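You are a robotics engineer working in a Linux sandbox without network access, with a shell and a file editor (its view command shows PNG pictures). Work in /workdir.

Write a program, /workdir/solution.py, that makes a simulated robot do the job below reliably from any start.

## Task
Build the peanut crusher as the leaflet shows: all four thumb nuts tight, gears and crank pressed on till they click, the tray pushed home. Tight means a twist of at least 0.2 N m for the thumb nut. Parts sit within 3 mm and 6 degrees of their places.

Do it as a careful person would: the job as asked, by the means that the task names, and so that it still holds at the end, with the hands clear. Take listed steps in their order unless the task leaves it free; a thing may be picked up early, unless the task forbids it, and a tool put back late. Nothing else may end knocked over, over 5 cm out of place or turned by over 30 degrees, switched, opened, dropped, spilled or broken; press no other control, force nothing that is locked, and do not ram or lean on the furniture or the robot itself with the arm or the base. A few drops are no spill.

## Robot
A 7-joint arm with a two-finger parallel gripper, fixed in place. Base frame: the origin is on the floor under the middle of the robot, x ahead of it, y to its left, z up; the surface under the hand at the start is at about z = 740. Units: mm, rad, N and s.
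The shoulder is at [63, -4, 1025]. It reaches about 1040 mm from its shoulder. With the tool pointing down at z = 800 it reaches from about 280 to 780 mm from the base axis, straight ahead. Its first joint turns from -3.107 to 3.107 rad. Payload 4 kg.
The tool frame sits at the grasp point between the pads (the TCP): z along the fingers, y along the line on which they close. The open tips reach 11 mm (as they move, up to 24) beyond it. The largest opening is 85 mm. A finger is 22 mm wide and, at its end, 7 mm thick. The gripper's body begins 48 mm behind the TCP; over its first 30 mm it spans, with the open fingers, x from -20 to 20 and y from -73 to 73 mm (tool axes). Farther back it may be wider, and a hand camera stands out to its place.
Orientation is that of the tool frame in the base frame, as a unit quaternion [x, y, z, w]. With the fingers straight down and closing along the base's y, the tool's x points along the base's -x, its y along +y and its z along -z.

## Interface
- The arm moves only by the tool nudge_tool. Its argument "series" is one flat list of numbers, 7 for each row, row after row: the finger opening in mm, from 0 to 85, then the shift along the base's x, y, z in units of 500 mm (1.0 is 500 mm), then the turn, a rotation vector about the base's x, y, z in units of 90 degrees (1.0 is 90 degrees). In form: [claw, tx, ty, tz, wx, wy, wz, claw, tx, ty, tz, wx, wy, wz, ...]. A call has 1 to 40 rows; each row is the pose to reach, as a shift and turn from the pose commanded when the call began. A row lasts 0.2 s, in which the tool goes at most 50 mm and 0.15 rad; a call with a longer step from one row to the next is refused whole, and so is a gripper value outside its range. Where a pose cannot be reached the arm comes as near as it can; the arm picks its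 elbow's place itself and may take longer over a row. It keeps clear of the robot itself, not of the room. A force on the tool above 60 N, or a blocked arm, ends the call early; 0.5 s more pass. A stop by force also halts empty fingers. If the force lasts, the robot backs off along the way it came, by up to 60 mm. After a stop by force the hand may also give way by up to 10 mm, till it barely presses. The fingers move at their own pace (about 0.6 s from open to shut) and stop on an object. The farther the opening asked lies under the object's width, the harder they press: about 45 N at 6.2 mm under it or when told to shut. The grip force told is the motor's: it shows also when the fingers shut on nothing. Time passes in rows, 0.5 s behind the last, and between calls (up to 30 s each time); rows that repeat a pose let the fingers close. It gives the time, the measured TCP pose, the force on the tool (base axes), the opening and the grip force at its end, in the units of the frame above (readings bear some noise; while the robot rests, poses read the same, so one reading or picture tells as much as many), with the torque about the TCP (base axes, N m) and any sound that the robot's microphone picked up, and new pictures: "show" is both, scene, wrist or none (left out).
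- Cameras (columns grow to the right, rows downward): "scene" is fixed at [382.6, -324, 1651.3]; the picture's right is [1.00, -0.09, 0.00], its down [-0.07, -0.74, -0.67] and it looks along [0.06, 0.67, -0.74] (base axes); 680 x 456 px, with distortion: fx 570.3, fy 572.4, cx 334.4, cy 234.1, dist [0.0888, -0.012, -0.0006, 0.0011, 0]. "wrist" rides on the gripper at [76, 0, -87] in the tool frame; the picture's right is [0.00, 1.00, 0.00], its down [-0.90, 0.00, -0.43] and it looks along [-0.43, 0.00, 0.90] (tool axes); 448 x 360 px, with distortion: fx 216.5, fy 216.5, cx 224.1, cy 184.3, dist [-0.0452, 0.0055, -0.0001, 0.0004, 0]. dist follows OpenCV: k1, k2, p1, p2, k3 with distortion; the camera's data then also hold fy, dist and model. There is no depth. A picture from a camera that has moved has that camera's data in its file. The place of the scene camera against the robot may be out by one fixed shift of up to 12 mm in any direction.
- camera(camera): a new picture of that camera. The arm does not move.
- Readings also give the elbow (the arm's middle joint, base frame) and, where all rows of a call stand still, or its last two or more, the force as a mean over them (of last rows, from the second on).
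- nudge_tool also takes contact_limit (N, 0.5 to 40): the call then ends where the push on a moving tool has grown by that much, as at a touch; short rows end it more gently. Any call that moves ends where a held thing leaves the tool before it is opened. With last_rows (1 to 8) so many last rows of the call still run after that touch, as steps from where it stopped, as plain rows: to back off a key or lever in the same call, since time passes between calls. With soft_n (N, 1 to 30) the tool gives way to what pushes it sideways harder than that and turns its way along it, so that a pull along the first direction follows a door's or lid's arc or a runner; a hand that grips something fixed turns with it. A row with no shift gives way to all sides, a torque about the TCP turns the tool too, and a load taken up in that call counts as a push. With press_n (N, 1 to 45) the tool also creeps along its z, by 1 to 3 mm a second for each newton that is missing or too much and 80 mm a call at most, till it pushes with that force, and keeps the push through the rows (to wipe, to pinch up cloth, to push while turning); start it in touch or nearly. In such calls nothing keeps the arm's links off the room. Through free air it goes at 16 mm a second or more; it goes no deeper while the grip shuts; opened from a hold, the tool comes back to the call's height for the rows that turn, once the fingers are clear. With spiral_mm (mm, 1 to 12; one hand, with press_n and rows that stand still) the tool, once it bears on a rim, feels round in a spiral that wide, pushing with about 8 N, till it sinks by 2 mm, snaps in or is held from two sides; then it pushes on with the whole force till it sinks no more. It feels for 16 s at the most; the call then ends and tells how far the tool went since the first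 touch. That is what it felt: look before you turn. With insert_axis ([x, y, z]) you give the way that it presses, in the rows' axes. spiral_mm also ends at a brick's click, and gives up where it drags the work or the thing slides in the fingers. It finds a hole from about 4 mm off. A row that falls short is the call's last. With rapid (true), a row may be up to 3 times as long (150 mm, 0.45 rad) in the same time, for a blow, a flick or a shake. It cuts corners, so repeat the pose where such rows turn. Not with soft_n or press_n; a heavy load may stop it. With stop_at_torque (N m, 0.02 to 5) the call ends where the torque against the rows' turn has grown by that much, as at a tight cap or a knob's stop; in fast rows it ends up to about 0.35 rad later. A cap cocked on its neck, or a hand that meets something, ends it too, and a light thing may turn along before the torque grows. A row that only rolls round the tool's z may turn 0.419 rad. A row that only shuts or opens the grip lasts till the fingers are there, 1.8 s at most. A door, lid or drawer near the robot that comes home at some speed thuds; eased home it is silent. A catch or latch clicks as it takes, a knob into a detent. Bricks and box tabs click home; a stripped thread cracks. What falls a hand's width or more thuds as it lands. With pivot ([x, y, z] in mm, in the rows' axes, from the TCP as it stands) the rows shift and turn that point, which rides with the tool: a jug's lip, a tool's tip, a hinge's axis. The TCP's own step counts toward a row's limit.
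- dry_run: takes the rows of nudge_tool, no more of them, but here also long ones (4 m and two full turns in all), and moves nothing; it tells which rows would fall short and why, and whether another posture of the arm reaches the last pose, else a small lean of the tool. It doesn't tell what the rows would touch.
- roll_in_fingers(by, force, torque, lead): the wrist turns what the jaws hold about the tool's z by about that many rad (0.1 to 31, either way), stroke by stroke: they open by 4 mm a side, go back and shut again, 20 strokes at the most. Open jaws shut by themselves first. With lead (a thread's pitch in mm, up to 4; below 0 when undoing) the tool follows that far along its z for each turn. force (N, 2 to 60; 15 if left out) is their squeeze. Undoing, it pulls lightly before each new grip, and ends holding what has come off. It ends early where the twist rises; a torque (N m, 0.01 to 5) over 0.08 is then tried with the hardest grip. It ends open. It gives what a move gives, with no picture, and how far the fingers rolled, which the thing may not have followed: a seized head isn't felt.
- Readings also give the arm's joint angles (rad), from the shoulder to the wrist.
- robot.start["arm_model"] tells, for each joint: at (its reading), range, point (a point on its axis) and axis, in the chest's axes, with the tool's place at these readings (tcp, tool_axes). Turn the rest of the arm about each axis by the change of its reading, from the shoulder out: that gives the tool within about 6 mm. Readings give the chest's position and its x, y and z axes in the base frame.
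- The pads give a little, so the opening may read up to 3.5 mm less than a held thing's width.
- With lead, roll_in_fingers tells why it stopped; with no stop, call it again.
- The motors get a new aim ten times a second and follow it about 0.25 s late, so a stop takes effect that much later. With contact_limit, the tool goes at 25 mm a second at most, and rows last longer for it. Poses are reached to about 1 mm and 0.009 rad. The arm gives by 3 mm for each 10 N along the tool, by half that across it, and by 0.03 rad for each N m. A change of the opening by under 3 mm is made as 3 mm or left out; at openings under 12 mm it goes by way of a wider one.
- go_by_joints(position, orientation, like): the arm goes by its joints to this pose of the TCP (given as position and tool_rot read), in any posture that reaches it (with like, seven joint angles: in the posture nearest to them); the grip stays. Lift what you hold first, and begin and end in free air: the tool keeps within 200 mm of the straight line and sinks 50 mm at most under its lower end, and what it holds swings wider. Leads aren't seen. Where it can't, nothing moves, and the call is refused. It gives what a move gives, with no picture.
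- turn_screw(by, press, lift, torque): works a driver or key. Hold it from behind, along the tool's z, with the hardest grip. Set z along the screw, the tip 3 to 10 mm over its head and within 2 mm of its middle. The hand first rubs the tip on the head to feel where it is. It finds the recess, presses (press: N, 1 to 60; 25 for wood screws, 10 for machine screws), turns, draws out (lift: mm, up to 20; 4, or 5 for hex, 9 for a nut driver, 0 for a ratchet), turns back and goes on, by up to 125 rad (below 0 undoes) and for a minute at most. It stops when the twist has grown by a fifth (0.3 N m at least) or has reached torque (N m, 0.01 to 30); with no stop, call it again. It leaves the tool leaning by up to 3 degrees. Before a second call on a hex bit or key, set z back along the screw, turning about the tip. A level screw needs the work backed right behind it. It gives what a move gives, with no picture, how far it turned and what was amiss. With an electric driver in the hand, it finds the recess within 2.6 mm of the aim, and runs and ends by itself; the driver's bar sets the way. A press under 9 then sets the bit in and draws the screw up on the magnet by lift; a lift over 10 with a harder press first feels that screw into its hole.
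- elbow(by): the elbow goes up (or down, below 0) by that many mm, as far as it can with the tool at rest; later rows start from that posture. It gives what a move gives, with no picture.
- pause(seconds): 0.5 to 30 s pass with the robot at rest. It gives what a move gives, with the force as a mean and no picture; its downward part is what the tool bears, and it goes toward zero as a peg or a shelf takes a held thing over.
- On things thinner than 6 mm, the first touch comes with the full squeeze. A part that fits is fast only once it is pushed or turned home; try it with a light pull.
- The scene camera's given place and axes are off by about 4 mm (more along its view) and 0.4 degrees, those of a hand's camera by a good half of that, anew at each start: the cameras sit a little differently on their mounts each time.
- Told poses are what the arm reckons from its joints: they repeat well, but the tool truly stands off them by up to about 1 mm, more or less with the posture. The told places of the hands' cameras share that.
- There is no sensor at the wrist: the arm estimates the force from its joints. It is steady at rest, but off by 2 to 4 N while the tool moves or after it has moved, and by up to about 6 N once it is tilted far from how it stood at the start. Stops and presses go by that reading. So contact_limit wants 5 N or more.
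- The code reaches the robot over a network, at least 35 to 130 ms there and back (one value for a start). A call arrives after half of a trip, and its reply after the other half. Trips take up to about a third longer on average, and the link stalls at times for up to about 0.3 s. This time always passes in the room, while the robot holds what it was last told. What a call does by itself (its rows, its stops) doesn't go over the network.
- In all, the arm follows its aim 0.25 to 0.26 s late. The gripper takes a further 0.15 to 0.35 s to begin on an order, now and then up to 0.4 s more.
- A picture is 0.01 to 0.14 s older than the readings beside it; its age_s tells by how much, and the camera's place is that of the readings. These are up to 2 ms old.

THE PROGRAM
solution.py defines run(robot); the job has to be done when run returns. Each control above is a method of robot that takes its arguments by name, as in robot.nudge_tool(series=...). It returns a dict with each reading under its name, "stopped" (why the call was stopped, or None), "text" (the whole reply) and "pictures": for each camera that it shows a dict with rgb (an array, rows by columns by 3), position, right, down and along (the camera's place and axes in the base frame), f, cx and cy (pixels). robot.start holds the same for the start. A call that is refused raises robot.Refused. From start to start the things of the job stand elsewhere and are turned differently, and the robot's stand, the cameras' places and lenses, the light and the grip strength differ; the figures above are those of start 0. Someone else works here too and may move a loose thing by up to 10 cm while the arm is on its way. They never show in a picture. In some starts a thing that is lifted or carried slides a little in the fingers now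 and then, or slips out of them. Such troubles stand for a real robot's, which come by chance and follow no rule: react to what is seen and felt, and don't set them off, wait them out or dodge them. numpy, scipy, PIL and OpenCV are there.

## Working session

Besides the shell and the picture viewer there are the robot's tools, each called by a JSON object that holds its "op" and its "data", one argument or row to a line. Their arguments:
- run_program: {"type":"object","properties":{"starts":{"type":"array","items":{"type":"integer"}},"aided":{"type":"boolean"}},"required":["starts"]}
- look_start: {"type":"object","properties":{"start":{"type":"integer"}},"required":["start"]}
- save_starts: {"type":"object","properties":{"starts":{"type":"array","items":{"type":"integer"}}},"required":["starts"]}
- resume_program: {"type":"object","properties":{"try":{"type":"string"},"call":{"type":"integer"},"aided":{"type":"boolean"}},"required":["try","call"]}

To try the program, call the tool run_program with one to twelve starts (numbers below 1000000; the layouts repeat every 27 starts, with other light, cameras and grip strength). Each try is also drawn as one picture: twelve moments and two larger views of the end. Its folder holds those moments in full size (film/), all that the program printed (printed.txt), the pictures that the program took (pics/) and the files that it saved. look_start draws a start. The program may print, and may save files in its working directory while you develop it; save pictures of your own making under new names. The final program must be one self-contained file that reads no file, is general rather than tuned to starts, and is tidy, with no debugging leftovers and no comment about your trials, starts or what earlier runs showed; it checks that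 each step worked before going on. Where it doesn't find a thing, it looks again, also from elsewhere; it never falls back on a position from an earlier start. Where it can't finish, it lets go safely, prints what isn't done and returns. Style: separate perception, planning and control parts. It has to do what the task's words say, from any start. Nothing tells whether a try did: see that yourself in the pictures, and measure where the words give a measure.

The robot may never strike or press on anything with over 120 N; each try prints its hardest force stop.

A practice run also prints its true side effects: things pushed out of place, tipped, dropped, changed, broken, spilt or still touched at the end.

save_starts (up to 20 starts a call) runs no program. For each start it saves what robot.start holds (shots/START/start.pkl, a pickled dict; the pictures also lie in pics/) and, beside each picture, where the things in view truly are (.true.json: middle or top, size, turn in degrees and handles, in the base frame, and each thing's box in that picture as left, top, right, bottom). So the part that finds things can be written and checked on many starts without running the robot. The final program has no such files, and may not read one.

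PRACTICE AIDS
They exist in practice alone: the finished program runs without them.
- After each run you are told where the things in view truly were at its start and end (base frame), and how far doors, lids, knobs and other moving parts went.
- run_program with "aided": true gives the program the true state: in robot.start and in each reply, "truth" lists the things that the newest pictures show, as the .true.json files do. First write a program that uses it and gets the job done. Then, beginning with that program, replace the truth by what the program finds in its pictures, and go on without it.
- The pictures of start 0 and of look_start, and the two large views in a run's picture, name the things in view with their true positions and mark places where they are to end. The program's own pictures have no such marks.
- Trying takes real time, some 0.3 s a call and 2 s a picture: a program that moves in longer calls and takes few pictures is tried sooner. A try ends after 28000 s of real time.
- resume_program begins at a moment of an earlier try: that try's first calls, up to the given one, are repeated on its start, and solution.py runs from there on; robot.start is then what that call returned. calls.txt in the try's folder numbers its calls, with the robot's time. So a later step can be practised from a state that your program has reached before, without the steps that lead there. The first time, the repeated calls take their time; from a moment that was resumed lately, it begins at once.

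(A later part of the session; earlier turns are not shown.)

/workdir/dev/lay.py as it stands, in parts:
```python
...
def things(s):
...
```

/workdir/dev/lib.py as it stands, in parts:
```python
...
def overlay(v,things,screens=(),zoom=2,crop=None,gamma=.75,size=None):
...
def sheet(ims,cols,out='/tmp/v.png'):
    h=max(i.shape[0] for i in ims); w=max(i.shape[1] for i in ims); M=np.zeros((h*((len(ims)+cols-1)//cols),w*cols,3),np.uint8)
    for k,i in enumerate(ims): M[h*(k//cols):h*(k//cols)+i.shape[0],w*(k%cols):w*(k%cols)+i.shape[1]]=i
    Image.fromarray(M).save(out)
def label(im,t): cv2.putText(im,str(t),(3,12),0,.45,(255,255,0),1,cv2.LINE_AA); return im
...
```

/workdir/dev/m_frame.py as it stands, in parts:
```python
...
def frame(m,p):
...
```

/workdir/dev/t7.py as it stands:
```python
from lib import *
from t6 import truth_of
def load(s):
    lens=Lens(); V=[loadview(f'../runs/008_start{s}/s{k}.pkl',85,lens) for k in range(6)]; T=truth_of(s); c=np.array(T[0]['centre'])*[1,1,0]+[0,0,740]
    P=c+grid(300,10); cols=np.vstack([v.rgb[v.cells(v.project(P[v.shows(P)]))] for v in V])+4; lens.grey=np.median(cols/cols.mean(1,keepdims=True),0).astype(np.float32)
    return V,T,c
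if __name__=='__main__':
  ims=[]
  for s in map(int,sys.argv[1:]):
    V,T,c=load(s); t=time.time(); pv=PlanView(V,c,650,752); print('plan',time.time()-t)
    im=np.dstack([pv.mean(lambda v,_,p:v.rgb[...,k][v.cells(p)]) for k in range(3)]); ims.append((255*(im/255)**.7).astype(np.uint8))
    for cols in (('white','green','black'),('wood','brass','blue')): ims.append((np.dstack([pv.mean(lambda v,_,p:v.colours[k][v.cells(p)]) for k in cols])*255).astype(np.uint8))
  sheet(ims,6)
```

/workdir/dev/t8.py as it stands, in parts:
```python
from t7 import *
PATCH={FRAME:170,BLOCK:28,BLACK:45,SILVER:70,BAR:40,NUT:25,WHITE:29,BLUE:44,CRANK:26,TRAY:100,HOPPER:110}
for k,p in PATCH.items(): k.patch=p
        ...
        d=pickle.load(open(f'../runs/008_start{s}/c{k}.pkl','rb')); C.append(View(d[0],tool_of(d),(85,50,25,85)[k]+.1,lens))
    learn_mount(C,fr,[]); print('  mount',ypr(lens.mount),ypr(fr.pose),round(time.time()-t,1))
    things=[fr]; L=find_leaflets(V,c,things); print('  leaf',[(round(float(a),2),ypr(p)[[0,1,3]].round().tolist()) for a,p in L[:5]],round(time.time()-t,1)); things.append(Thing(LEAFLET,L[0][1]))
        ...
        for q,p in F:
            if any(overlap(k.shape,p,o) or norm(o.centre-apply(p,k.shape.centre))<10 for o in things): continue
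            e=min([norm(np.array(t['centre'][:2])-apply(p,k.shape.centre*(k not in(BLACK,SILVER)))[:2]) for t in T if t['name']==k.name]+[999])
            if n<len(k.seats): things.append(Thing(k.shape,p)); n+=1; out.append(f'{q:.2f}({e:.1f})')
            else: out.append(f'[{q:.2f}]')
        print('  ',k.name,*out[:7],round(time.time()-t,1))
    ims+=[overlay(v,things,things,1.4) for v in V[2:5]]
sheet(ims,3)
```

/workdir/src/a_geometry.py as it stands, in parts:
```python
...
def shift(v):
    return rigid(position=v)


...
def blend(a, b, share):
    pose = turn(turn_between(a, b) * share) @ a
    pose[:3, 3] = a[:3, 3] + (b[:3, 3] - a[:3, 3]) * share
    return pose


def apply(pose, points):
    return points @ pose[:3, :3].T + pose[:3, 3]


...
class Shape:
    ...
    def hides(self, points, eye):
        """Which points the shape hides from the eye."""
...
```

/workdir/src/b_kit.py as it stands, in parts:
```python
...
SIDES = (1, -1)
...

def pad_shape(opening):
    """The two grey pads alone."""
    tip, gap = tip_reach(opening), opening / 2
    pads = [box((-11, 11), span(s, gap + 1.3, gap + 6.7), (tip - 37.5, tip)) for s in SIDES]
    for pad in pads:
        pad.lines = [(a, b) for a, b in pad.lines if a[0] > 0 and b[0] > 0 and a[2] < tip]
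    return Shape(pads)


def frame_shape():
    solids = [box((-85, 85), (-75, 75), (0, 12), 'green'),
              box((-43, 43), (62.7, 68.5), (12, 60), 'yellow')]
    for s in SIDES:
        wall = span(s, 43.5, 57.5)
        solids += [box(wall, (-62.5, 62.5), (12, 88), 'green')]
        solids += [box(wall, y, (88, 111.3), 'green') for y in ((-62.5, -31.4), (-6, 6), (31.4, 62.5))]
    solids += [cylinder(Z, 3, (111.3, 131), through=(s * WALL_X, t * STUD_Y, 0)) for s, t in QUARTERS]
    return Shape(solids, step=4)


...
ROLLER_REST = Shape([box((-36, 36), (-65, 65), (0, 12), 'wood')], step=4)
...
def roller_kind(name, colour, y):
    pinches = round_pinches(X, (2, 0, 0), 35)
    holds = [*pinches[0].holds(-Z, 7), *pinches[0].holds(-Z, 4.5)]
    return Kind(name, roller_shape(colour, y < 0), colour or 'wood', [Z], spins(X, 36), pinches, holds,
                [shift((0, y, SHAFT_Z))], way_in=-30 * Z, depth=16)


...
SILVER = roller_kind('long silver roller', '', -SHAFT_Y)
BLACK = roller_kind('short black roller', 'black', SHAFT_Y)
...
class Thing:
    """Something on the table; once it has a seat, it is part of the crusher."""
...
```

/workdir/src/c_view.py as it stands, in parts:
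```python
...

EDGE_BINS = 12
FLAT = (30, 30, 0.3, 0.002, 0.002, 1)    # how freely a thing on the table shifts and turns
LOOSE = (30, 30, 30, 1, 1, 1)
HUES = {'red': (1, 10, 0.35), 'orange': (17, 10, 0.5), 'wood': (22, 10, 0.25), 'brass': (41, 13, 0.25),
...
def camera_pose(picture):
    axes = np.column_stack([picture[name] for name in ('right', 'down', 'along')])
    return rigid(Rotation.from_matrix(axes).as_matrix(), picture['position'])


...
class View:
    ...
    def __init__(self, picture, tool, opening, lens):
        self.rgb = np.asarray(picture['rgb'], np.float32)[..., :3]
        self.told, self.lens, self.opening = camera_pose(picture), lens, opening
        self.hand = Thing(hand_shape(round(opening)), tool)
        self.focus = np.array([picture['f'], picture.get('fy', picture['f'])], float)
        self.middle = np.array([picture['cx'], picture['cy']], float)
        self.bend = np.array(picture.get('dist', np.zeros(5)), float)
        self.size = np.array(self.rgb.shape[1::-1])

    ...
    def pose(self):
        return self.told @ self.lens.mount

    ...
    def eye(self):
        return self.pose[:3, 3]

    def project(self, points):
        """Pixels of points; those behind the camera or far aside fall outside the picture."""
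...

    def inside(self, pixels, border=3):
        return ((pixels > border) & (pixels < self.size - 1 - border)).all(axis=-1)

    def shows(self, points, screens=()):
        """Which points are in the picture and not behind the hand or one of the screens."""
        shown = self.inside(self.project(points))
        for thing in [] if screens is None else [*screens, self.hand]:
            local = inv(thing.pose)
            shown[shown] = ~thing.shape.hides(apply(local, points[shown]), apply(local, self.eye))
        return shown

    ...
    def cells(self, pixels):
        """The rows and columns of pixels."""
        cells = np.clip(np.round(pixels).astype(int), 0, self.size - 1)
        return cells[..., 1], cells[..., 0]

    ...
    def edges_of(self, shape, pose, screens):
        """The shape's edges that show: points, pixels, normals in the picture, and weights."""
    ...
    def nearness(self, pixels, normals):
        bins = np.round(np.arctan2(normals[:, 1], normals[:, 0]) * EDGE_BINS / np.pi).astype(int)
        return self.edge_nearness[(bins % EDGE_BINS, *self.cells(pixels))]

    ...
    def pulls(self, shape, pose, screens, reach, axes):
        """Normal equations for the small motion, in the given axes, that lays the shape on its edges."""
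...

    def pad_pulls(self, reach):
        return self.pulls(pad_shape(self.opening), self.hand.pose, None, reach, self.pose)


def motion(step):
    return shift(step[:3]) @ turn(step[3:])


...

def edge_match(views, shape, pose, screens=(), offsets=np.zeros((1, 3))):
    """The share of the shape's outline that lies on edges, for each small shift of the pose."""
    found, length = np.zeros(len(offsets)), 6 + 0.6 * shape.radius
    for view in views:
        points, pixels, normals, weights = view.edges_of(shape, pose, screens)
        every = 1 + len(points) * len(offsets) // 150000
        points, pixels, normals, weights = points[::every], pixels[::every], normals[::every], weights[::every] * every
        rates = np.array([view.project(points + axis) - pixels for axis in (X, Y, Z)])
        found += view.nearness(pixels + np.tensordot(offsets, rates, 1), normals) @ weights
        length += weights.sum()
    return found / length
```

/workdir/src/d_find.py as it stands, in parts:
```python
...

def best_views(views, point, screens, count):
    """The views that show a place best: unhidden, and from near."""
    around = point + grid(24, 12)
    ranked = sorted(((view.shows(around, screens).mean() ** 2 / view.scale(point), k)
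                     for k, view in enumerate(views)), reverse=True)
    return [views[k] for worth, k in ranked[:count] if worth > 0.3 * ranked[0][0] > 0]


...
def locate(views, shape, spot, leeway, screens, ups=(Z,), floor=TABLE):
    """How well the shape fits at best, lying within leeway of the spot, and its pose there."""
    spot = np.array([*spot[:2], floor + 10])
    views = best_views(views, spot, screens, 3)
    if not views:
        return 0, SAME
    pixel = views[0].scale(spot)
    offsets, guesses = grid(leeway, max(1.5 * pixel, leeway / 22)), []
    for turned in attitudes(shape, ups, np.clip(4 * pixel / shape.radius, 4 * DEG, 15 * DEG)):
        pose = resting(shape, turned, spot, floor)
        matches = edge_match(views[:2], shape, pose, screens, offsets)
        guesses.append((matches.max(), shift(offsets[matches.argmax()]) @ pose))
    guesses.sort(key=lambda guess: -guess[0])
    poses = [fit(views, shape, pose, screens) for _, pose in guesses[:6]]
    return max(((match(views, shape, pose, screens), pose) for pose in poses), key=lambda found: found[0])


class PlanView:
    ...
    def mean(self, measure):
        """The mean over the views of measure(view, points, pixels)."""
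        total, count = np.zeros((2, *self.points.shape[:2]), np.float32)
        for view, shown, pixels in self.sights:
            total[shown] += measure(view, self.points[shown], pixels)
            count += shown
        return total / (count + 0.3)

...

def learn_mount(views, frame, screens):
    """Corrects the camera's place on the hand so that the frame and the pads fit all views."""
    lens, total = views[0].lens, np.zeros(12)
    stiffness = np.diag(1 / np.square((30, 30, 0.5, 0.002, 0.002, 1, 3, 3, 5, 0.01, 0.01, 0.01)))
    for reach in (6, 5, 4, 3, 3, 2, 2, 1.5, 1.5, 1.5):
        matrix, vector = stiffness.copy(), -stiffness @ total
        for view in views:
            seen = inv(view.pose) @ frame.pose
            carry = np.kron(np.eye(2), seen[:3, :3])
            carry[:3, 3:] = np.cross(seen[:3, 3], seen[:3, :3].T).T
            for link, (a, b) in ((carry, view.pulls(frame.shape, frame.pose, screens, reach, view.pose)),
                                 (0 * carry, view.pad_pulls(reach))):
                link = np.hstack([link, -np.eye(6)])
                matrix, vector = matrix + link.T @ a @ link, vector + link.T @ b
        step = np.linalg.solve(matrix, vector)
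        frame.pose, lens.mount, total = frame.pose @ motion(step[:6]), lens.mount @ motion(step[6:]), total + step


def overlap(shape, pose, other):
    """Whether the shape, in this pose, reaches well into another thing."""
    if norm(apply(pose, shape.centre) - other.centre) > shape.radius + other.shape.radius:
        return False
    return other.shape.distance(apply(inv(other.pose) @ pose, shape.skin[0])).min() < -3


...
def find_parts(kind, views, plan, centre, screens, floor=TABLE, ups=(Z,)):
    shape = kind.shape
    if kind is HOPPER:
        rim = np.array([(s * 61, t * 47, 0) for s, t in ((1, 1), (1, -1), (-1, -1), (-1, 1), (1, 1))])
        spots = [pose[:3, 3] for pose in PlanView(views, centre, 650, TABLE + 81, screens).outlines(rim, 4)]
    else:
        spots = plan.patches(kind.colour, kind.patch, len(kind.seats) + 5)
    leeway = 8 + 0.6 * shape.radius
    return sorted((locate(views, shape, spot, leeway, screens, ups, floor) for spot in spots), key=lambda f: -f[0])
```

View /tmp/v.png

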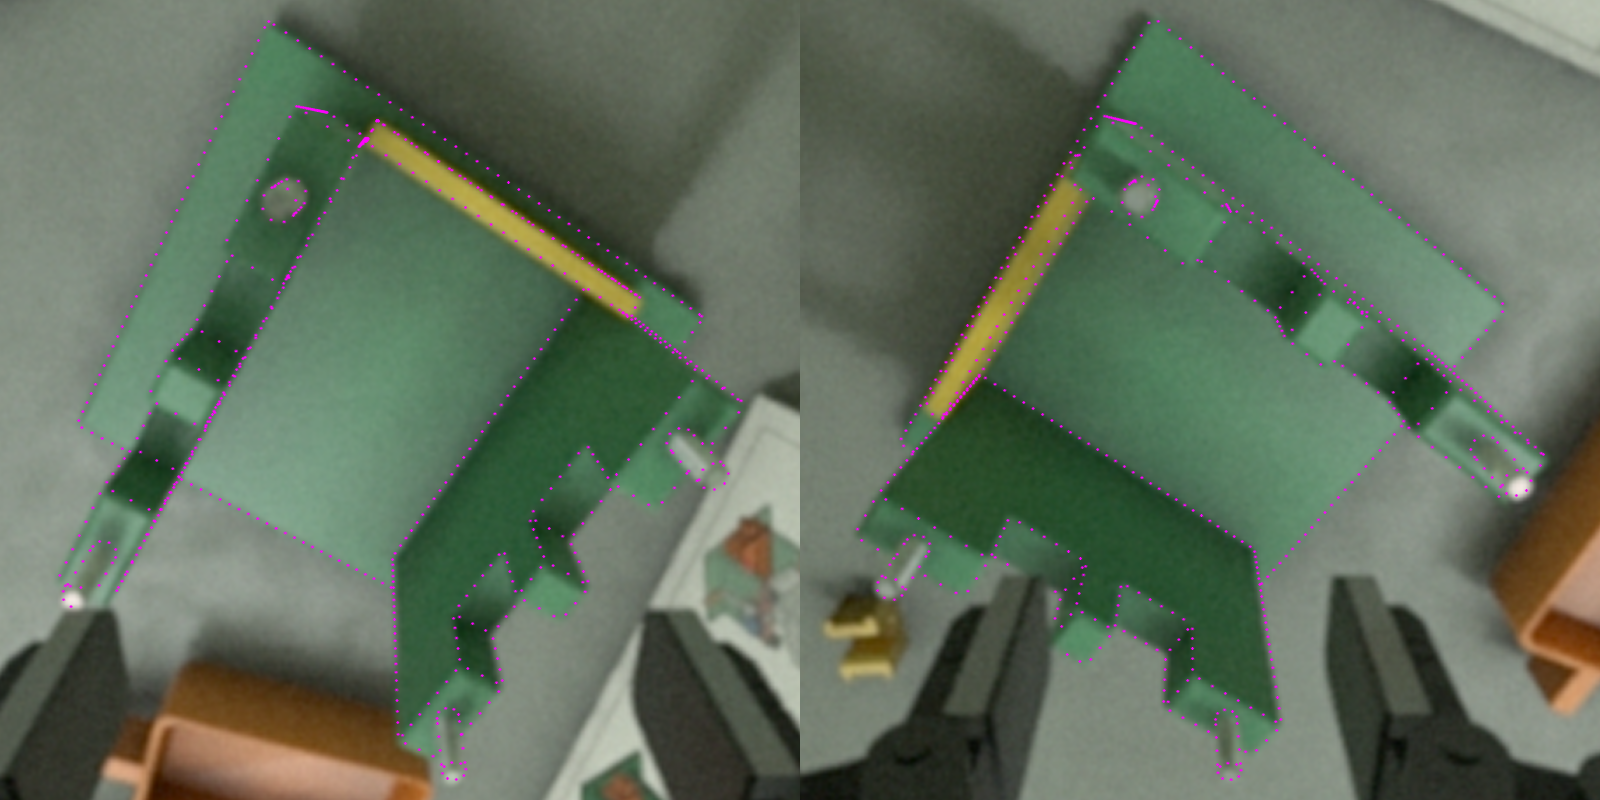

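```bash
cd /workdir; python - <<'E'
p='/workdir/src/c_view.py'; s=open(p).read()
s=s.replace("for thing in [] if screens is None else [*screens, self.hand]:","for thing in [*screens, self.hand]:")
s=s.replace('''
    def pad_pulls(self, reach):
        return self.pulls(pad_shape(self.opening), self.hand.pose, None, reach, self.pose)
''','')
s=s.replace("self.told, self.lens, self.opening = camera_pose(picture), lens, opening","self.told, self.lens = camera_pose(picture), lens")
s=s.replace('''    def inside(self''','''    def project_shifted(self, points, offsets):
        """Pixels of the points for each of many small shifts."""
        pixels = self.project(points)
        return pixels + np.tensordot(offsets, [self.project(points + axis) - pixels for axis in (X, Y, Z)], 1)

    def inside(self''')
i=s.index('def edge_match')
s=s[:i]+'''def edge_match(views, shape, pose, screens, offsets=STILL):
    """The share of the shape's outline that lies on edges, for each shift of the pose."""
    found, length = np.zeros(len(offsets)), 6 + 0.6 * shape.radius
    for view in views:
        points, _, normals, weights = view.edges_of(shape, pose, screens)
        every = 1 + len(points) * len(offsets) // 100000
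        pixels = view.project_shifted(points[::every], offsets)
        found += view.nearness(pixels, normals[::every]) @ weights[::every] * every
        length += weights[::every].sum() * every
    return found / length


def colour_match(views, shape, pose, screens, offsets=STILL):
    """The share of the shape's coloured surface that shows in its colour; each colour counts alike."""
    points, colours = shape.skin
    shares = []
    for colour in sorted(set(colours) - {''}):
        patch, found, count = points[colours == colour], np.ones(len(offsets)), 3
        patch = patch[::1 + len(patch) // min(600, 100000 // len(offsets))]
        for view in views:
            front = apply(pose, patch[~shape.hides(patch, apply(inv(pose), view.eye))])
            pixels = view.project_shifted(front[view.shows(front, screens)], offsets)
            found, count = found + view.colours[colour][view.cells(pixels)].sum(axis=1), count + pixels.shape[1]
        shares.append(found / count)
    return np.mean(shares, axis=0) if shares else np.ones(len(offsets))


def matches(views, shape, pose, screens, offsets):
    """How well the pictures bear out the shape (0 to 1), for each shift of the pose."""
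    colour = colour_match(views, shape, pose, screens, offsets)
    return edge_match(views, shape, pose, screens, offsets) * np.minimum(colour / 0.7, 1)


def match(views, shape, pose, screens):
    return matches(views, shape, pose, screens, STILL)[0]


'''
s=s.replace("EDGE_BINS = 12\n","EDGE_BINS = 12\nSTILL = np.zeros((1, 3))\n")
open(p,'w').write(s)
p='/workdir/src/b_kit.py'; s=open(p).read()
i=s.index('def pad_shape'); j=s.index('def frame_shape'); s=s[:i]+s[j:]
s=s.replace("colour or 'wood'","colour or 'white'")
open(p,'w').write(s)
p='/workdir/src/d_find.py'; s=open(p).read()
s=s[s.index('def best_views'):]
s=s.replace('''        matches = edge_match(views[:2], shape, pose, screens, offsets)
        guesses.append((matches.max(), shift(offsets[matches.argmax()]) @ pose))''','''        scores = matches(views[:2], shape, pose, screens, offsets)
        guesses.append((scores.max(), shift(offsets[scores.argmax()]) @ pose))''')
i=s.index('def learn_mount'); j=s.index('def overlap')
s=s[:i]+'''def learn_mount(views, frame):
    """Corrects the camera's place on the hand, and the frame's pose, so that all views agree."""
    lens, total = views[0].lens, np.zeros(12)
    stiffness = np.diag(1 / np.square((30, 30, 0.5, 0.002, 0.002, 1, 3, 3, 5, 0.01, 0.01, 0.01)))
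    for reach in (8, 7, 6, 5, 4, 4, 3, 3, 3, 3, 2, 2, 2, 2, 1.5, 1.5, 1.5, 1.5):
        matrix, vector = stiffness.copy(), -stiffness @ total
        for view in views:
            seen = inv(view.pose) @ frame.pose
            link = np.hstack([np.kron(np.eye(2), seen[:3, :3]), -np.eye(6)])
            link[:3, 3:6] = np.cross(seen[:3, 3], seen[:3, :3].T).T
            a, b = view.pulls(frame.shape, frame.pose, (), reach, view.pose)
            matrix, vector = matrix + link.T @ a @ link, vector + link.T @ b
        step = np.linalg.solve(matrix, vector)
        frame.pose, lens.mount, total = frame.pose @ motion(step[:6]), lens.mount @ motion(step[6:]), total + step


'''+s[j:]
s=s.replace('''    leeway = 8 + 0.6 * shape.radius
''','''    if kind is SILVER:
        spots += [apply(thing.pose, (8, side * 71, 0)) for thing in screens if thing.kind is BLACK for side in SIDES]
    leeway = 8 + 0.5 * shape.radius
''')
open(p,'w').write(s)
p='/workdir/src/a_geometry.py'; s=open(p).read()
s=s.replace("return points @ pose[:3, :3].T + pose[:3, 3]","return np.asarray(points) @ pose[:3, :3].T + pose[:3, 3]")
open(p,'w').write(s)
p='/workdir/dev/t8.py'; s=open(p).read()
s=s.replace("learn_mount(C,fr,[])","learn_mount(C,fr)").replace("things.append(Thing(k.shape,p))","things.append(Thing(k.shape,p,k))").replace("SILVER:70","SILVER:35").replace("k.shape.centre*(k not in(BLACK,SILVER))","k.shape.centre")
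s=s.replace("        print('  ',k.name","""        if k is SILVER: b=[t for t in things if t.kind is BLACK][0]; things.append(Thing(ROLLER_REST,shift(-25*Z)@blend(b.pose,things[-1].pose,.5)))
        print('  ',k.name""")
open(p,'w').write(s)
E
cd dev; python t8.py 109 110 111 > /tmp/a.txt & python t8.py 112 113 114; wait; cat /tmp/a.txt
```

```text
112 frame [0.69, 0.06] [444.07  39.04 739.72  38.86   0.01  -0.05] [445.0, 39.0, 805.0] 38.0 2.8
  mount [ 1.1  -0.34 -2.36 -0.09 -0.04  0.01] [444.45  39.06 739.72  38.27   0.01   0.03] 3.2
  leaf [(0.69, [703.0, -34.0, -92.0]), (0.35, [700.0, -100.0, -92.0]), (0.3, [707.0, 56.0, -92.0]), (0.22, [696.0, -192.0, -92.0]), (0.07, [819.0, -35.0, -91.0])] 4.8
   catch tray 0.68(3.5) 5.8
   short black roller 0.61(0.4) [0.23] [0.18] [0.09] [0.07] [0.05] 8.6
   clamp bar 0.84(0.3) 0.81(0.1) [0.04] 10.2
   large blue gear 0.82(0.7) 10.3
   hopper 0.79(0.7) [0.34] 14.7
   long silver roller 0.49(1.3) [0.33] [0.29] [0.27] [0.25] [0.24] [0.22] 18.3
   crank 0.67(0.4) [0.45] 21.7
   small white gear 0.70(0.9) [0.35] [0.27] [0.22] [0.22] [0.17] 21.9
   bearing block 0.72(0.5) 0.69(0.2) 0.68(0.6) 0.64(0.6) 23.0
   thumb nut 0.83(0.3) 0.82(0.4) 0.81(0.7) 0.79(0.3) [0.24] [0.22] [0.18] 23.4
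113 frame [0.56, 0.19] [564.48 265.7  739.68  39.29   0.04  -0.03] [565.0, 267.0, 805.0] 38.0 2.3
  mount [ 0.89 -1.83 -5.8   0.    0.13 -0.21] [565.21 267.37 739.66  38.26   0.12  -0.04] 2.7
  leaf [(0.51, [804.0, 268.0, -36.0]), (0.27, [739.0, 315.0, -36.0]), (0.22, [789.0, 535.0, -140.0]), (0.18, [816.0, 558.0, -140.0]), (0.16, [887.0, 618.0, -140.0])] 4.2
   catch tray 0.70(1.7) 5.0
   short black roller 0.58(1.4) [0.26] [0.20] [0.08] [0.05] 8.6
   clamp bar 0.79(0.4) 0.75(0.3) 9.9
   large blue gear 0.82(999.0) 10.0
   hopper 0.64(3.5) 13.7
   long silver roller 0.44(1.3) [0.42] [0.33] [0.31] [0.30] [0.28] [0.18] 17.9
   crank 0.53(999.0) [0.48] 20.8
   small white gear 0.71(1.4) [0.37] [0.33] [0.31] [0.28] [0.24] 21.0
   bearing block 0.65(1.7) 0.63(0.7) 0.59(0.8) 0.57(1.6) 22.3
   thumb nut 0.75(1.0) 0.74(0.4) 0.67(0.6) 0.65(1.0) [0.39] [0.32] [0.22] 22.6
114 frame [0.68] [ 642.1    86.02  739.92 -143.26    0.01    0.02] [643.0, 85.0, 805.0] -143.0 1.9
  mount [ 1.93  0.98 -2.   -0.15 -0.06  0.16] [ 643.46   85.75  739.9  -142.6    -0.03    0.02] 2.3
  leaf [(0.63, [743.0, 349.0, -38.0]), (0.32, [825.0, 286.0, -38.0]), (0.31, [696.0, 387.0, -38.0]), (0.14, [747.0, -321.0, -45.0]), (0.11, [719.0, -292.0, -45.0])] 3.6
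   catch tray 0.65(4.5) 4.5
   short black roller 0.61(1.9) [0.23] [0.14] [0.07] [0.07] 7.6
   clamp bar 0.80(2.2) 0.78(1.7) 8.8
   large blue gear 0.79(999.0) 8.8
   hopper 0.70(4.5) [0.40] 12.3
   long silver roller 0.55(0.8) [0.33] [0.31] [0.30] [0.29] [0.28] 16.4
   crank 0.51(999.0) [0.39] 19.4
   small white gear 0.73(1.8) [0.41] [0.33] [0.30] [0.27] [0.15] 19.6
   bearing block 0.69(1.2) 0.69(1.1) 0.66(1.6) 0.66(0.8) [0.33] 21.0
   thumb nut 0.81(1.1) 0.78(1.7) 0.78(1.5) 0.73(1.8) [0.20] [0.19] [0.18] 21.3
109 frame [0.61] [ 608.06  361.96  740.03 -144.42    0.04   -0.01] [610.0, 362.0, 805.0] -145.0 1.9
  mount [ 2.59  0.48 -0.99 -0.11 -0.04 -0.15] [ 610.27  361.68  740.02 -144.76    0.03    0.07] 2.3
  leaf [(0.6, [707.0, 553.0, -46.0]), (0.42, [681.0, 580.0, -46.0]), (0.08, [645.0, -80.0, -45.0]), (0.06, [620.0, -55.0, -45.0]), (0.03, [701.0, 824.0, -54.0])] 3.9
   catch tray 0.64(2.2) 4.8
   short black roller 0.54(1.2) [0.31] [0.13] [0.10] [0.08] [0.05] 7.2
   clamp bar 0.83(0.3) 0.76(2.1) 8.2
   large blue gear 0.79(1.8) 8.3
   hopper 0.66(6.6) 11.5
   long silver roller 0.49(32.5) [0.28] [0.28] [0.27] [0.27] [0.21] 15.2
   crank 0.69(999.0) [0.48] [0.46] [0.00] [0.00] 17.4
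   small white gear 0.60(1.3) [0.35] [0.33] [0.32] [0.32] [0.18] 17.6
   bearing block 0.64(0.7) 0.64(0.5) 0.62(0.4) 0.59(0.6) 18.9
   thumb nut 0.78(0.7) 0.77(1.8) 0.77(1.3) 0.68(2.2) [0.51] [0.35] 19.2
110 frame [0.67] [698.46 166.97 740.37 148.64  -0.03   0.01] [699.0, 167.0, 805.0] 148.0 1.9
  mount [ 0.25 -2.32  1.26  0.03  0.13 -0.23] [698.48 167.14 740.4  148.36  -0.03   0.04] 2.3
  leaf [(0.65, [804.0, 351.0, -45.0]), (0.17, [810.0, -315.0, -45.0]), (0.11, [790.0, 651.0, -127.0]), (0.1, [881.0, 554.0, -136.0]), (0.05, [817.0, 669.0, -45.0])] 3.7
   catch tray 0.66(1.9) 4.5
   short black roller 0.59(1.0) [0.20] [0.14] [0.08] [0.06] 7.9
   clamp bar 0.77(0.5) 0.70(3.0) 9.1
   large blue gear 0.82(999.0) 9.2
   hopper 0.69(2.0) 12.7
   long silver roller 0.53(0.4) [0.33] [0.30] [0.27] [0.25] 17.4
   crank 0.57(999.0) [0.50] [0.38] [0.28] 20.3
   small white gear 0.71(0.8) [0.54] [0.34] [0.19] [0.14] 20.5
   bearing block 0.68(0.3) 0.65(0.8) 0.63(1.0) 0.62(1.1) 21.9
   thumb nut 0.82(1.6) 0.80(1.4) 0.79(1.7) 0.70(0.7) [0.36] [0.26] [0.24] 22.2
111 frame [0.64] [ 707.04  -54.02  739.6  -107.6     0.06   -0.01] [705.0, -56.0, 805.0] -107.0 1.8
  mount [-1.95  0.19 -7.14  0.03 -0.11 -0.1 ] [ 705.3   -55.62  739.54 -107.24    0.03    0.06] 2.1
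  leaf [(0.63, [841.0, -58.0, -85.0]), (0.3, [848.0, -130.0, -85.0]), (0.04, [1099.0, 405.0, -90.0]), (0.04, [1099.0, 406.0, -90.0]), (0.04, [1099.0, 405.0, -90.0])] 3.6
   catch tray 0.68(3.3) 4.4
   short black roller 0.58(0.3) [0.28] [0.09] [0.09] 7.5
   clamp bar 0.82(0.9) 0.74(1.5) 8.5
   large blue gear 0.75(2.5) 8.6
   hopper 0.76(1.6) [0.36] 12.4
   long silver roller 0.49(0.5) [0.37] [0.32] [0.28] [0.25] [0.22] 16.6
   crank 0.63(3.9) [0.55] [0.48] [0.44] [0.42] [0.40] 19.4
   small white gear 0.72(1.0) [0.30] [0.25] [0.25] [0.24] [0.11] 19.5
   bearing block 0.72(0.6) 0.67(1.3) 0.66(0.5) 0.65(0.7) 20.7
   thumb nut 0.84(0.8) 0.83(0.9) 0.81(1.0) 0.80(0.8) [0.42] [0.22] [0.21] 21.0
```

```bash
cd /workdir/dev; python - <<'E'
s=open('t8.py').read()
s=s.replace("            if n<len(k.seats)","            if k is CRANK and len(out)<3 or k is SILVER and len(out)<1:\n                v=best_views(V,apply(p,k.shape.centre),things,1)[0]; cr.append(label(overlay(v,[Thing(k.shape,p)],things,size=300),'%d %.2f e%.2f c%.2f'%(s,q,edge_match([v],k.shape,p,things)[0],colour_match([v],k.shape,p,things)[0])))\n            if n<len(k.seats)").replace("ims=[]","ims=[];cr=[]").replace("sheet(ims,3)","sheet(cr,6)")
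open('t8.py','w').write(s)
E
python t8.py 109 110 111 113 114 >/dev/null
```

```text
(no output)
```

View /tmp/v.png

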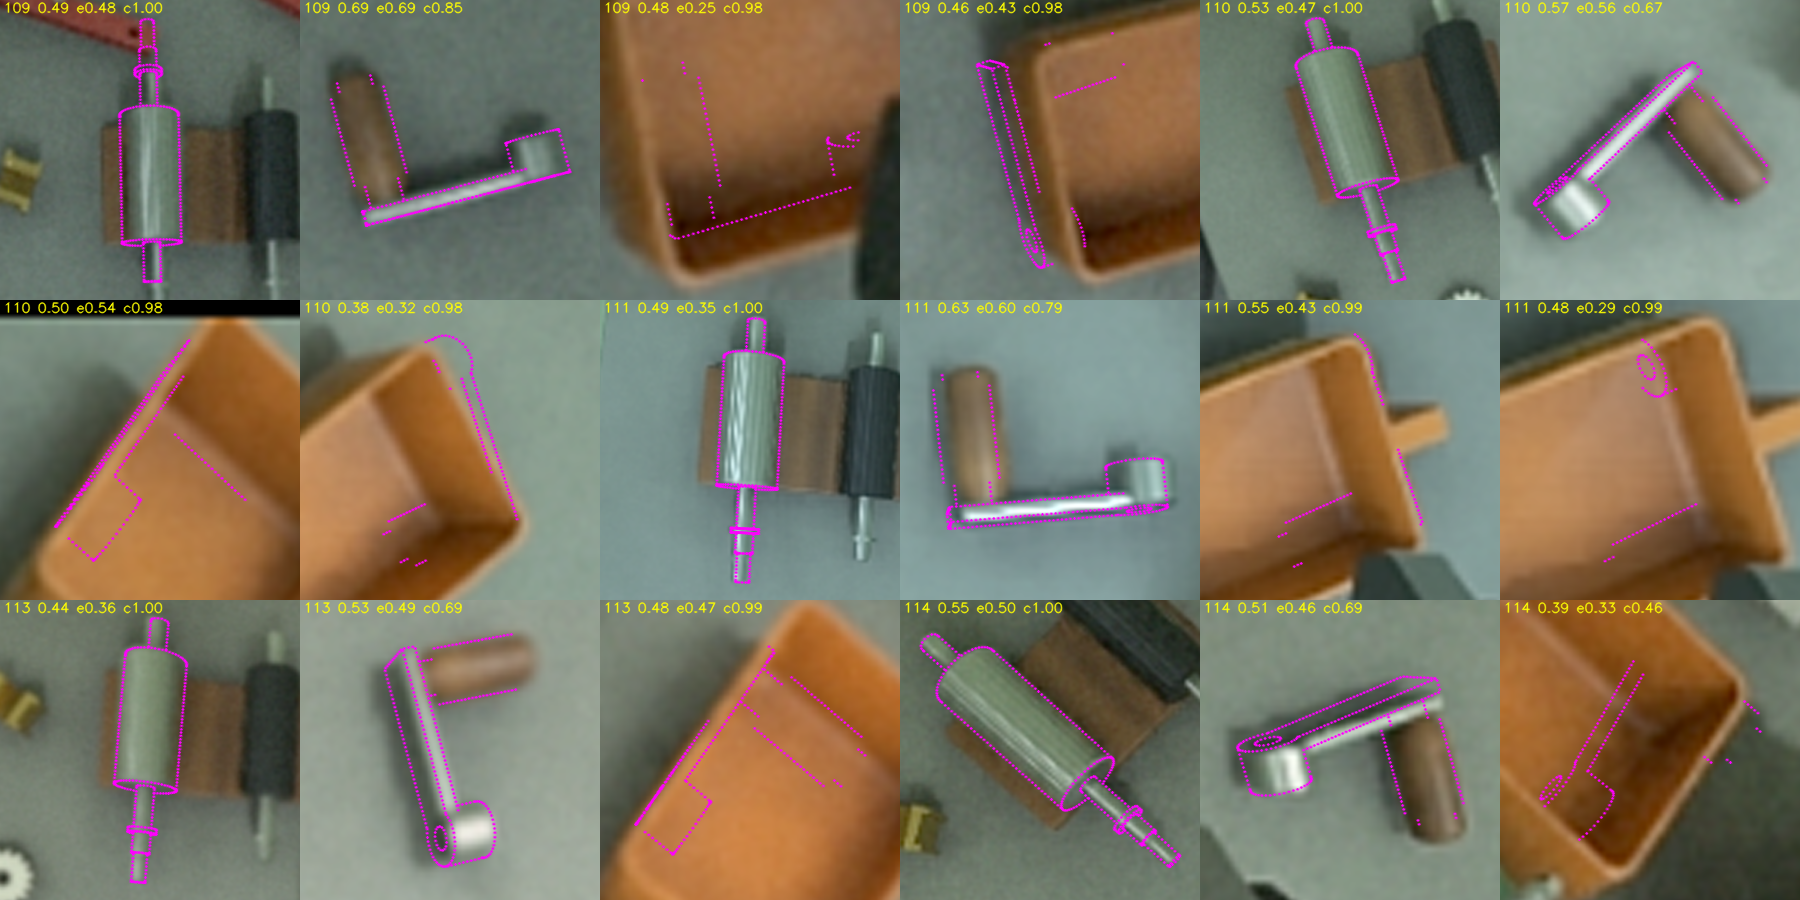

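```bash
cd /workdir
cut -c1-260 runs/014_start114/log.txt | sed -n '1,22p;60,80p'; grep -n -i "left the" -B3 runs/009_start114/log.txt | cut -c1-330; cat dev/e14.py | tail -25
```

```text
go [632.2  16.7 950. ] err [-0.9  0.3 -0.4] rot [ 0.002 -0.001  0.   ] None  F [0.3, -0.1, 1.2] w 85.0 0.0 t 387.5 q [ 0.147  0.691  0.222  1.176 -0.133  1.278 -0.859]
go [294.4 443.5 930. ] err [ 0.1 -0.2  0.1] rot [-0.004  0.002 -0.004] None  F [-2.1, -1.9, 1.0] w 39.8 0.0 t 391.4 q [ 1.023  0.562 -0.094  1.48   0.056  1.107 -1.133]
go [294.4 443.5 818.1] err [ 0.1  0.1 -0.1] rot [ 0.     0.002 -0.006] None  F [-0.1, 1.0, 0.1] w 39.8 0.1 t 393.5 q [ 1.031  0.714 -0.079  1.618  0.07   0.813 -1.145]
go [294.4 443.5 768.1] err [ 0.   0.1 -0.2] rot [-0.002  0.002 -0.006] None  F [-2.9, 1.5, 1.7] w 39.8 0.1 t 394.9 q [ 1.038  0.799 -0.068  1.648  0.075  0.698 -1.148]
go [294.4 443.5 768.1] err [0.  0.2 0.1] rot [-0.002  0.002 -0.006] None  F [-2.9, 1.7, 2.1] w 25.0 36.1 t 396.8 q [ 1.038  0.799 -0.068  1.648  0.075  0.698 -1.148]
go [294.4 443.5 808.1] err [-0.1  0.4  0.6] rot [-0.002  0.002 -0.006] None  F [-0.7, 0.0, 1.5] w 25.0 36.7 t 398.0 q [ 1.037  0.73  -0.073  1.625  0.068  0.792 -1.143]
go [294.4 443.5 930. ] err [ 0.   0.1 -0.9] rot [-0.002  0.002 -0.006] None  F [-0.8, 0.8, 2.2] w 25.0 36.7 t 399.9 q [ 1.03   0.56  -0.084  1.485  0.049  1.101 -1.127]
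go [654.7 153.7 930. ] err [-0.2 -0.9 -1.7] rot [ 0.006 -0.001 -0.005] None  F [-2.9, 0.5, 1.1] w 25.0 36.5 t 402.7 q [ 0.328  0.822  0.19   0.991 -0.148  1.339 -1.089]
go [654.7 153.7 909.1] err [ 0.4 -0.3  0.4] rot [ 0.004 -0.002 -0.005] None  F [-1.7, -0.1, 0.9] w 25.0 36.6 t 404.4 q [ 0.332  0.834  0.188  1.028 -0.148  1.288 -1.087]
go [654.7 153.7 889.1] err [ 0.   0.3 10.1] rot [ 0.004 -0.002 -0.005] stopped in row 6: the force on the tool changed by as much as was asked; the commanded pose now lies on the row's line, as far along as the tool got  F [-2.1, 1.0, 3.4] w 25.0 36.9 t 406.2 
   TEXT time: 406.2 | position: [654.7, 154.0, 899.2] | tool_rot: [0.895, -0.446, 0.0, -0.002] | force: [-2.1, 1.0, 3.4] | moment: [-0.26, -0.22, 0.01] | gripper_width: 25.0 | grasp_force: 36.9 | joint angles: [0.333, 0.843, 0.188, 1.045, -0.15, 1.264, -1.087]
@ touch left [-0.2  -0.24  0.07] F [ 1.1 -2.1  3.4] w 25.0 heard None stop stopped in row 6: the force on the tool changed by as much as was asked; the commanded pose now lies on the row's line, as far along as the tool got t 406.2
@ (14.486, 6) left [ 0.22  0.82 -2.63] F [0.6 0.6 0.9] w 37.4 heard None stop None t 467.4
@ (15.708, 6) left [ 0.74  0.17 -5.53] F [-0.3 -3.3  2.3] w 35.5 heard None stop None t 537.6
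@ (7.854, 5) left [ 0.08  0.8  -6.73] F [ 0.2 -2.1  1.1] w 36.3 heard None stop the twist at the wrist rose to the torque asked for t 587.8
go [655.1 153.  950. ] err [ 0.2  0.1 -0.2] rot [-0.    -0.002 -0.   ] None  F [-0.8, 0.7, 0.8] w 36.3 0.1 t 588.8 q [ 0.286  0.803  0.084  0.953 -0.061  1.381 -0.627]
go [306.4 387.5 930. ] err [-0.8 -0.3 -0.9] rot [-0.002 -0.008 -0.006] None  F [-0.5, 0.2, 0.6] w 40.6 0.0 t 591.3 q [ 0.955  0.468 -0.077  1.646  0.049  1.028 -1.052]
go [306.4 387.5 818.1] err [-0.2  0.  -0.5] rot [ 0.    -0.004 -0.006] None  F [-2.1, 1.2, 0.0] w 40.6 0.0 t 592.7 q [ 0.96   0.641 -0.065  1.778  0.061  0.723 -1.063]
go [306.4 387.5 768.1] err [-0.2 -0.1 -0.4] rot [ 0.    -0.004 -0.006] None  F [-1.5, 1.0, 1.2] w 40.6 0.0 t 594.1 q [ 0.969  0.737 -0.052  1.808  0.066  0.597 -1.068]
go [306.4 387.5 768.1] err [-0.2  0.  -0.2] rot [ 0.    -0.004 -0.006] None  F [-1.5, 1.1, 1.4] w 25.0 36.9 t 596.0 q [ 0.969  0.735 -0.052  1.81   0.066  0.597 -1.068]
go [306.4 387.5 808.1] err [0.  0.2 0.2] rot [ 0.    -0.002 -0.006] None  F [-1.6, 2.9, 2.2] w 25.0 37.0 t 597.2 q [ 0.963  0.658 -0.059  1.785  0.059  0.698 -1.061]
go [306.4 387.5 930. ] err [-0.3 -0.4 -1.4] rot [ 0.    -0.004 -0.006] None  F [-2.5, 0.9, 0.5] w 25.0 36.5 t 599.1 q [ 0.955  0.469 -0.07   1.646  0.04   1.026 -1.044]
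go [564.   47.7 841. ] err [-1.  -1.8  0.7] rot [ 0.002 -0.003  0.003] None  F [-4.8, -1.6, 3.0] w 27.7 45.6 t 1015.1 q [-0.546  1.311 -0.047  2.201 -1.944  1.669  2.454]
@ -5 left [-3.11  0.88  0.7 ] F [ 4.8 -1.7  3.1] w 27.7 heard None stop None t 1015.1
go [565.6  49.  841. ] err [-2.5 -3.1  0.7] rot [ 0.    -0.002 -0.001] None  F [-6.8, -3.6, 3.5] w 27.7 45.3 t 1016.7 q [-0.546  1.309 -0.047  2.201 -1.948  1.669  2.454]
@ -7 left [-3.19  0.94  0.7 ] F [ 7.7 -1.3  3.6] w 27.7 heard None stop None t 1016.7
go [560.   44.7 841. ] err [0.9 0.8 0.5] rot [ 0.003 -0.003  0.   ] None  F [1.7, 1.9, 4.1] w 27.7 46.3 t 1018.2 q [-0.55   1.312 -0.044  2.204 -1.939  1.674  2.459]
@ 0 left [-1.2  -0.07  0.5 ] F [-2.5 -0.4  3.9] w 27.7 heard None stop None t 1018.2
48-go [209.4 310.5 768.3] err [-0.5  0.5 -0.3] rot [-0.004  0.001  0.001] None F [1.0, 1.6, 0.7] w 20.7 36.6 t 67.8 q [ 0.984  0.611 -0.185  2.185  0.3    0.372 -1.679]
49-go [209.4 310.5 808.3] err [-0.5 -0.1 -0.1] rot [-0.004  0.001  0.001] None F [0.3, 2.1, 1.2] w 20.7 36.3 t 69.0 q [ 0.937  0.51  -0.244  2.157  0.25   0.503 -1.632]
50-go [209.4 310.5 930. ] err [-0.7 -0.2  0. ] rot [-0.004  0.001  0.001] None F [-3.1, 0.9, -1.6] w 20.7 36.5 t 70.3 q [ 0.846  0.257 -0.333  1.993  0.106  0.911 -1.497]
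51:go [614.7  40.3 930. ] err [-37.3  23.5  -1.3] rot [0.003 0.005 0.06 ] stopped in row 11: the held thing left the tool; the commanded pose is now the measured one F [-0.9, 0.4, -0.4] w 12.5 0.0 t 72.8 q [ 0.11   0.602 -0.014  1.407  0.005  1.138 -0.984]
52:   TEXT time: 72.8 | position: [577.4, 63.8, 928.7] | tool_rot: [0.909, -0.417, -0.003, 0.0] | force: [-0.9, 0.4, -0.4] | moment: [-0.26, -0.14, 0.02] | gripper_width: 12.5 | grasp_force: 0.0 | joint angles: [0.11, 0.602, -0.014, 1.407, 0.005, 1.138, -0.984] | elbow: [298.0, 20.9, 1371.0] | joints allow a turn about the tool'
def run(robot):
    import contextlib
    global F0
    F0=np.array([643.6,84.9,740])
    with open('log.txt','w') as f, contextlib.redirect_stdout(f):
        a=Arm(robot); X,Y,Z=FR.T; a.w=16; w=28.1; RH=a.cR.copy(); qh=a.q.copy()
        t=fp(65+2+tip(w),-18.7,101); a.cp=t.copy()
        a.go(t-X*7,hold=3); a.go(t-X*3,hold=1); a.go(t-X*3,w=36,hold=3); a.go(t+X*45,hold=1); a.go(t+X*45,w=15,hold=3)
        t=fp(77+tip(15),-18.7,101); t0=t.copy()
        for off,D in ((14,14),(14,22),(14,32),(14,45)):
            a.go(t+X*off,hold=2)
            x=a.rows([(t-X*D,RH,15),(t+X*off,RH,15),(t+X*off,RH,15)],**({'rapid':True} if off+D>49 else {})); rep(a,t,('jab',D))
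            h=x.get('heard')
            a.go(t-X*60,step=4,contact_limit=6); a.sync(); rep(a,t0,'touch'); t=t+X*((a.p-t)@X)
            if h: break
        a.go(a.p+X*40,hold=1); a.snap('after')
```

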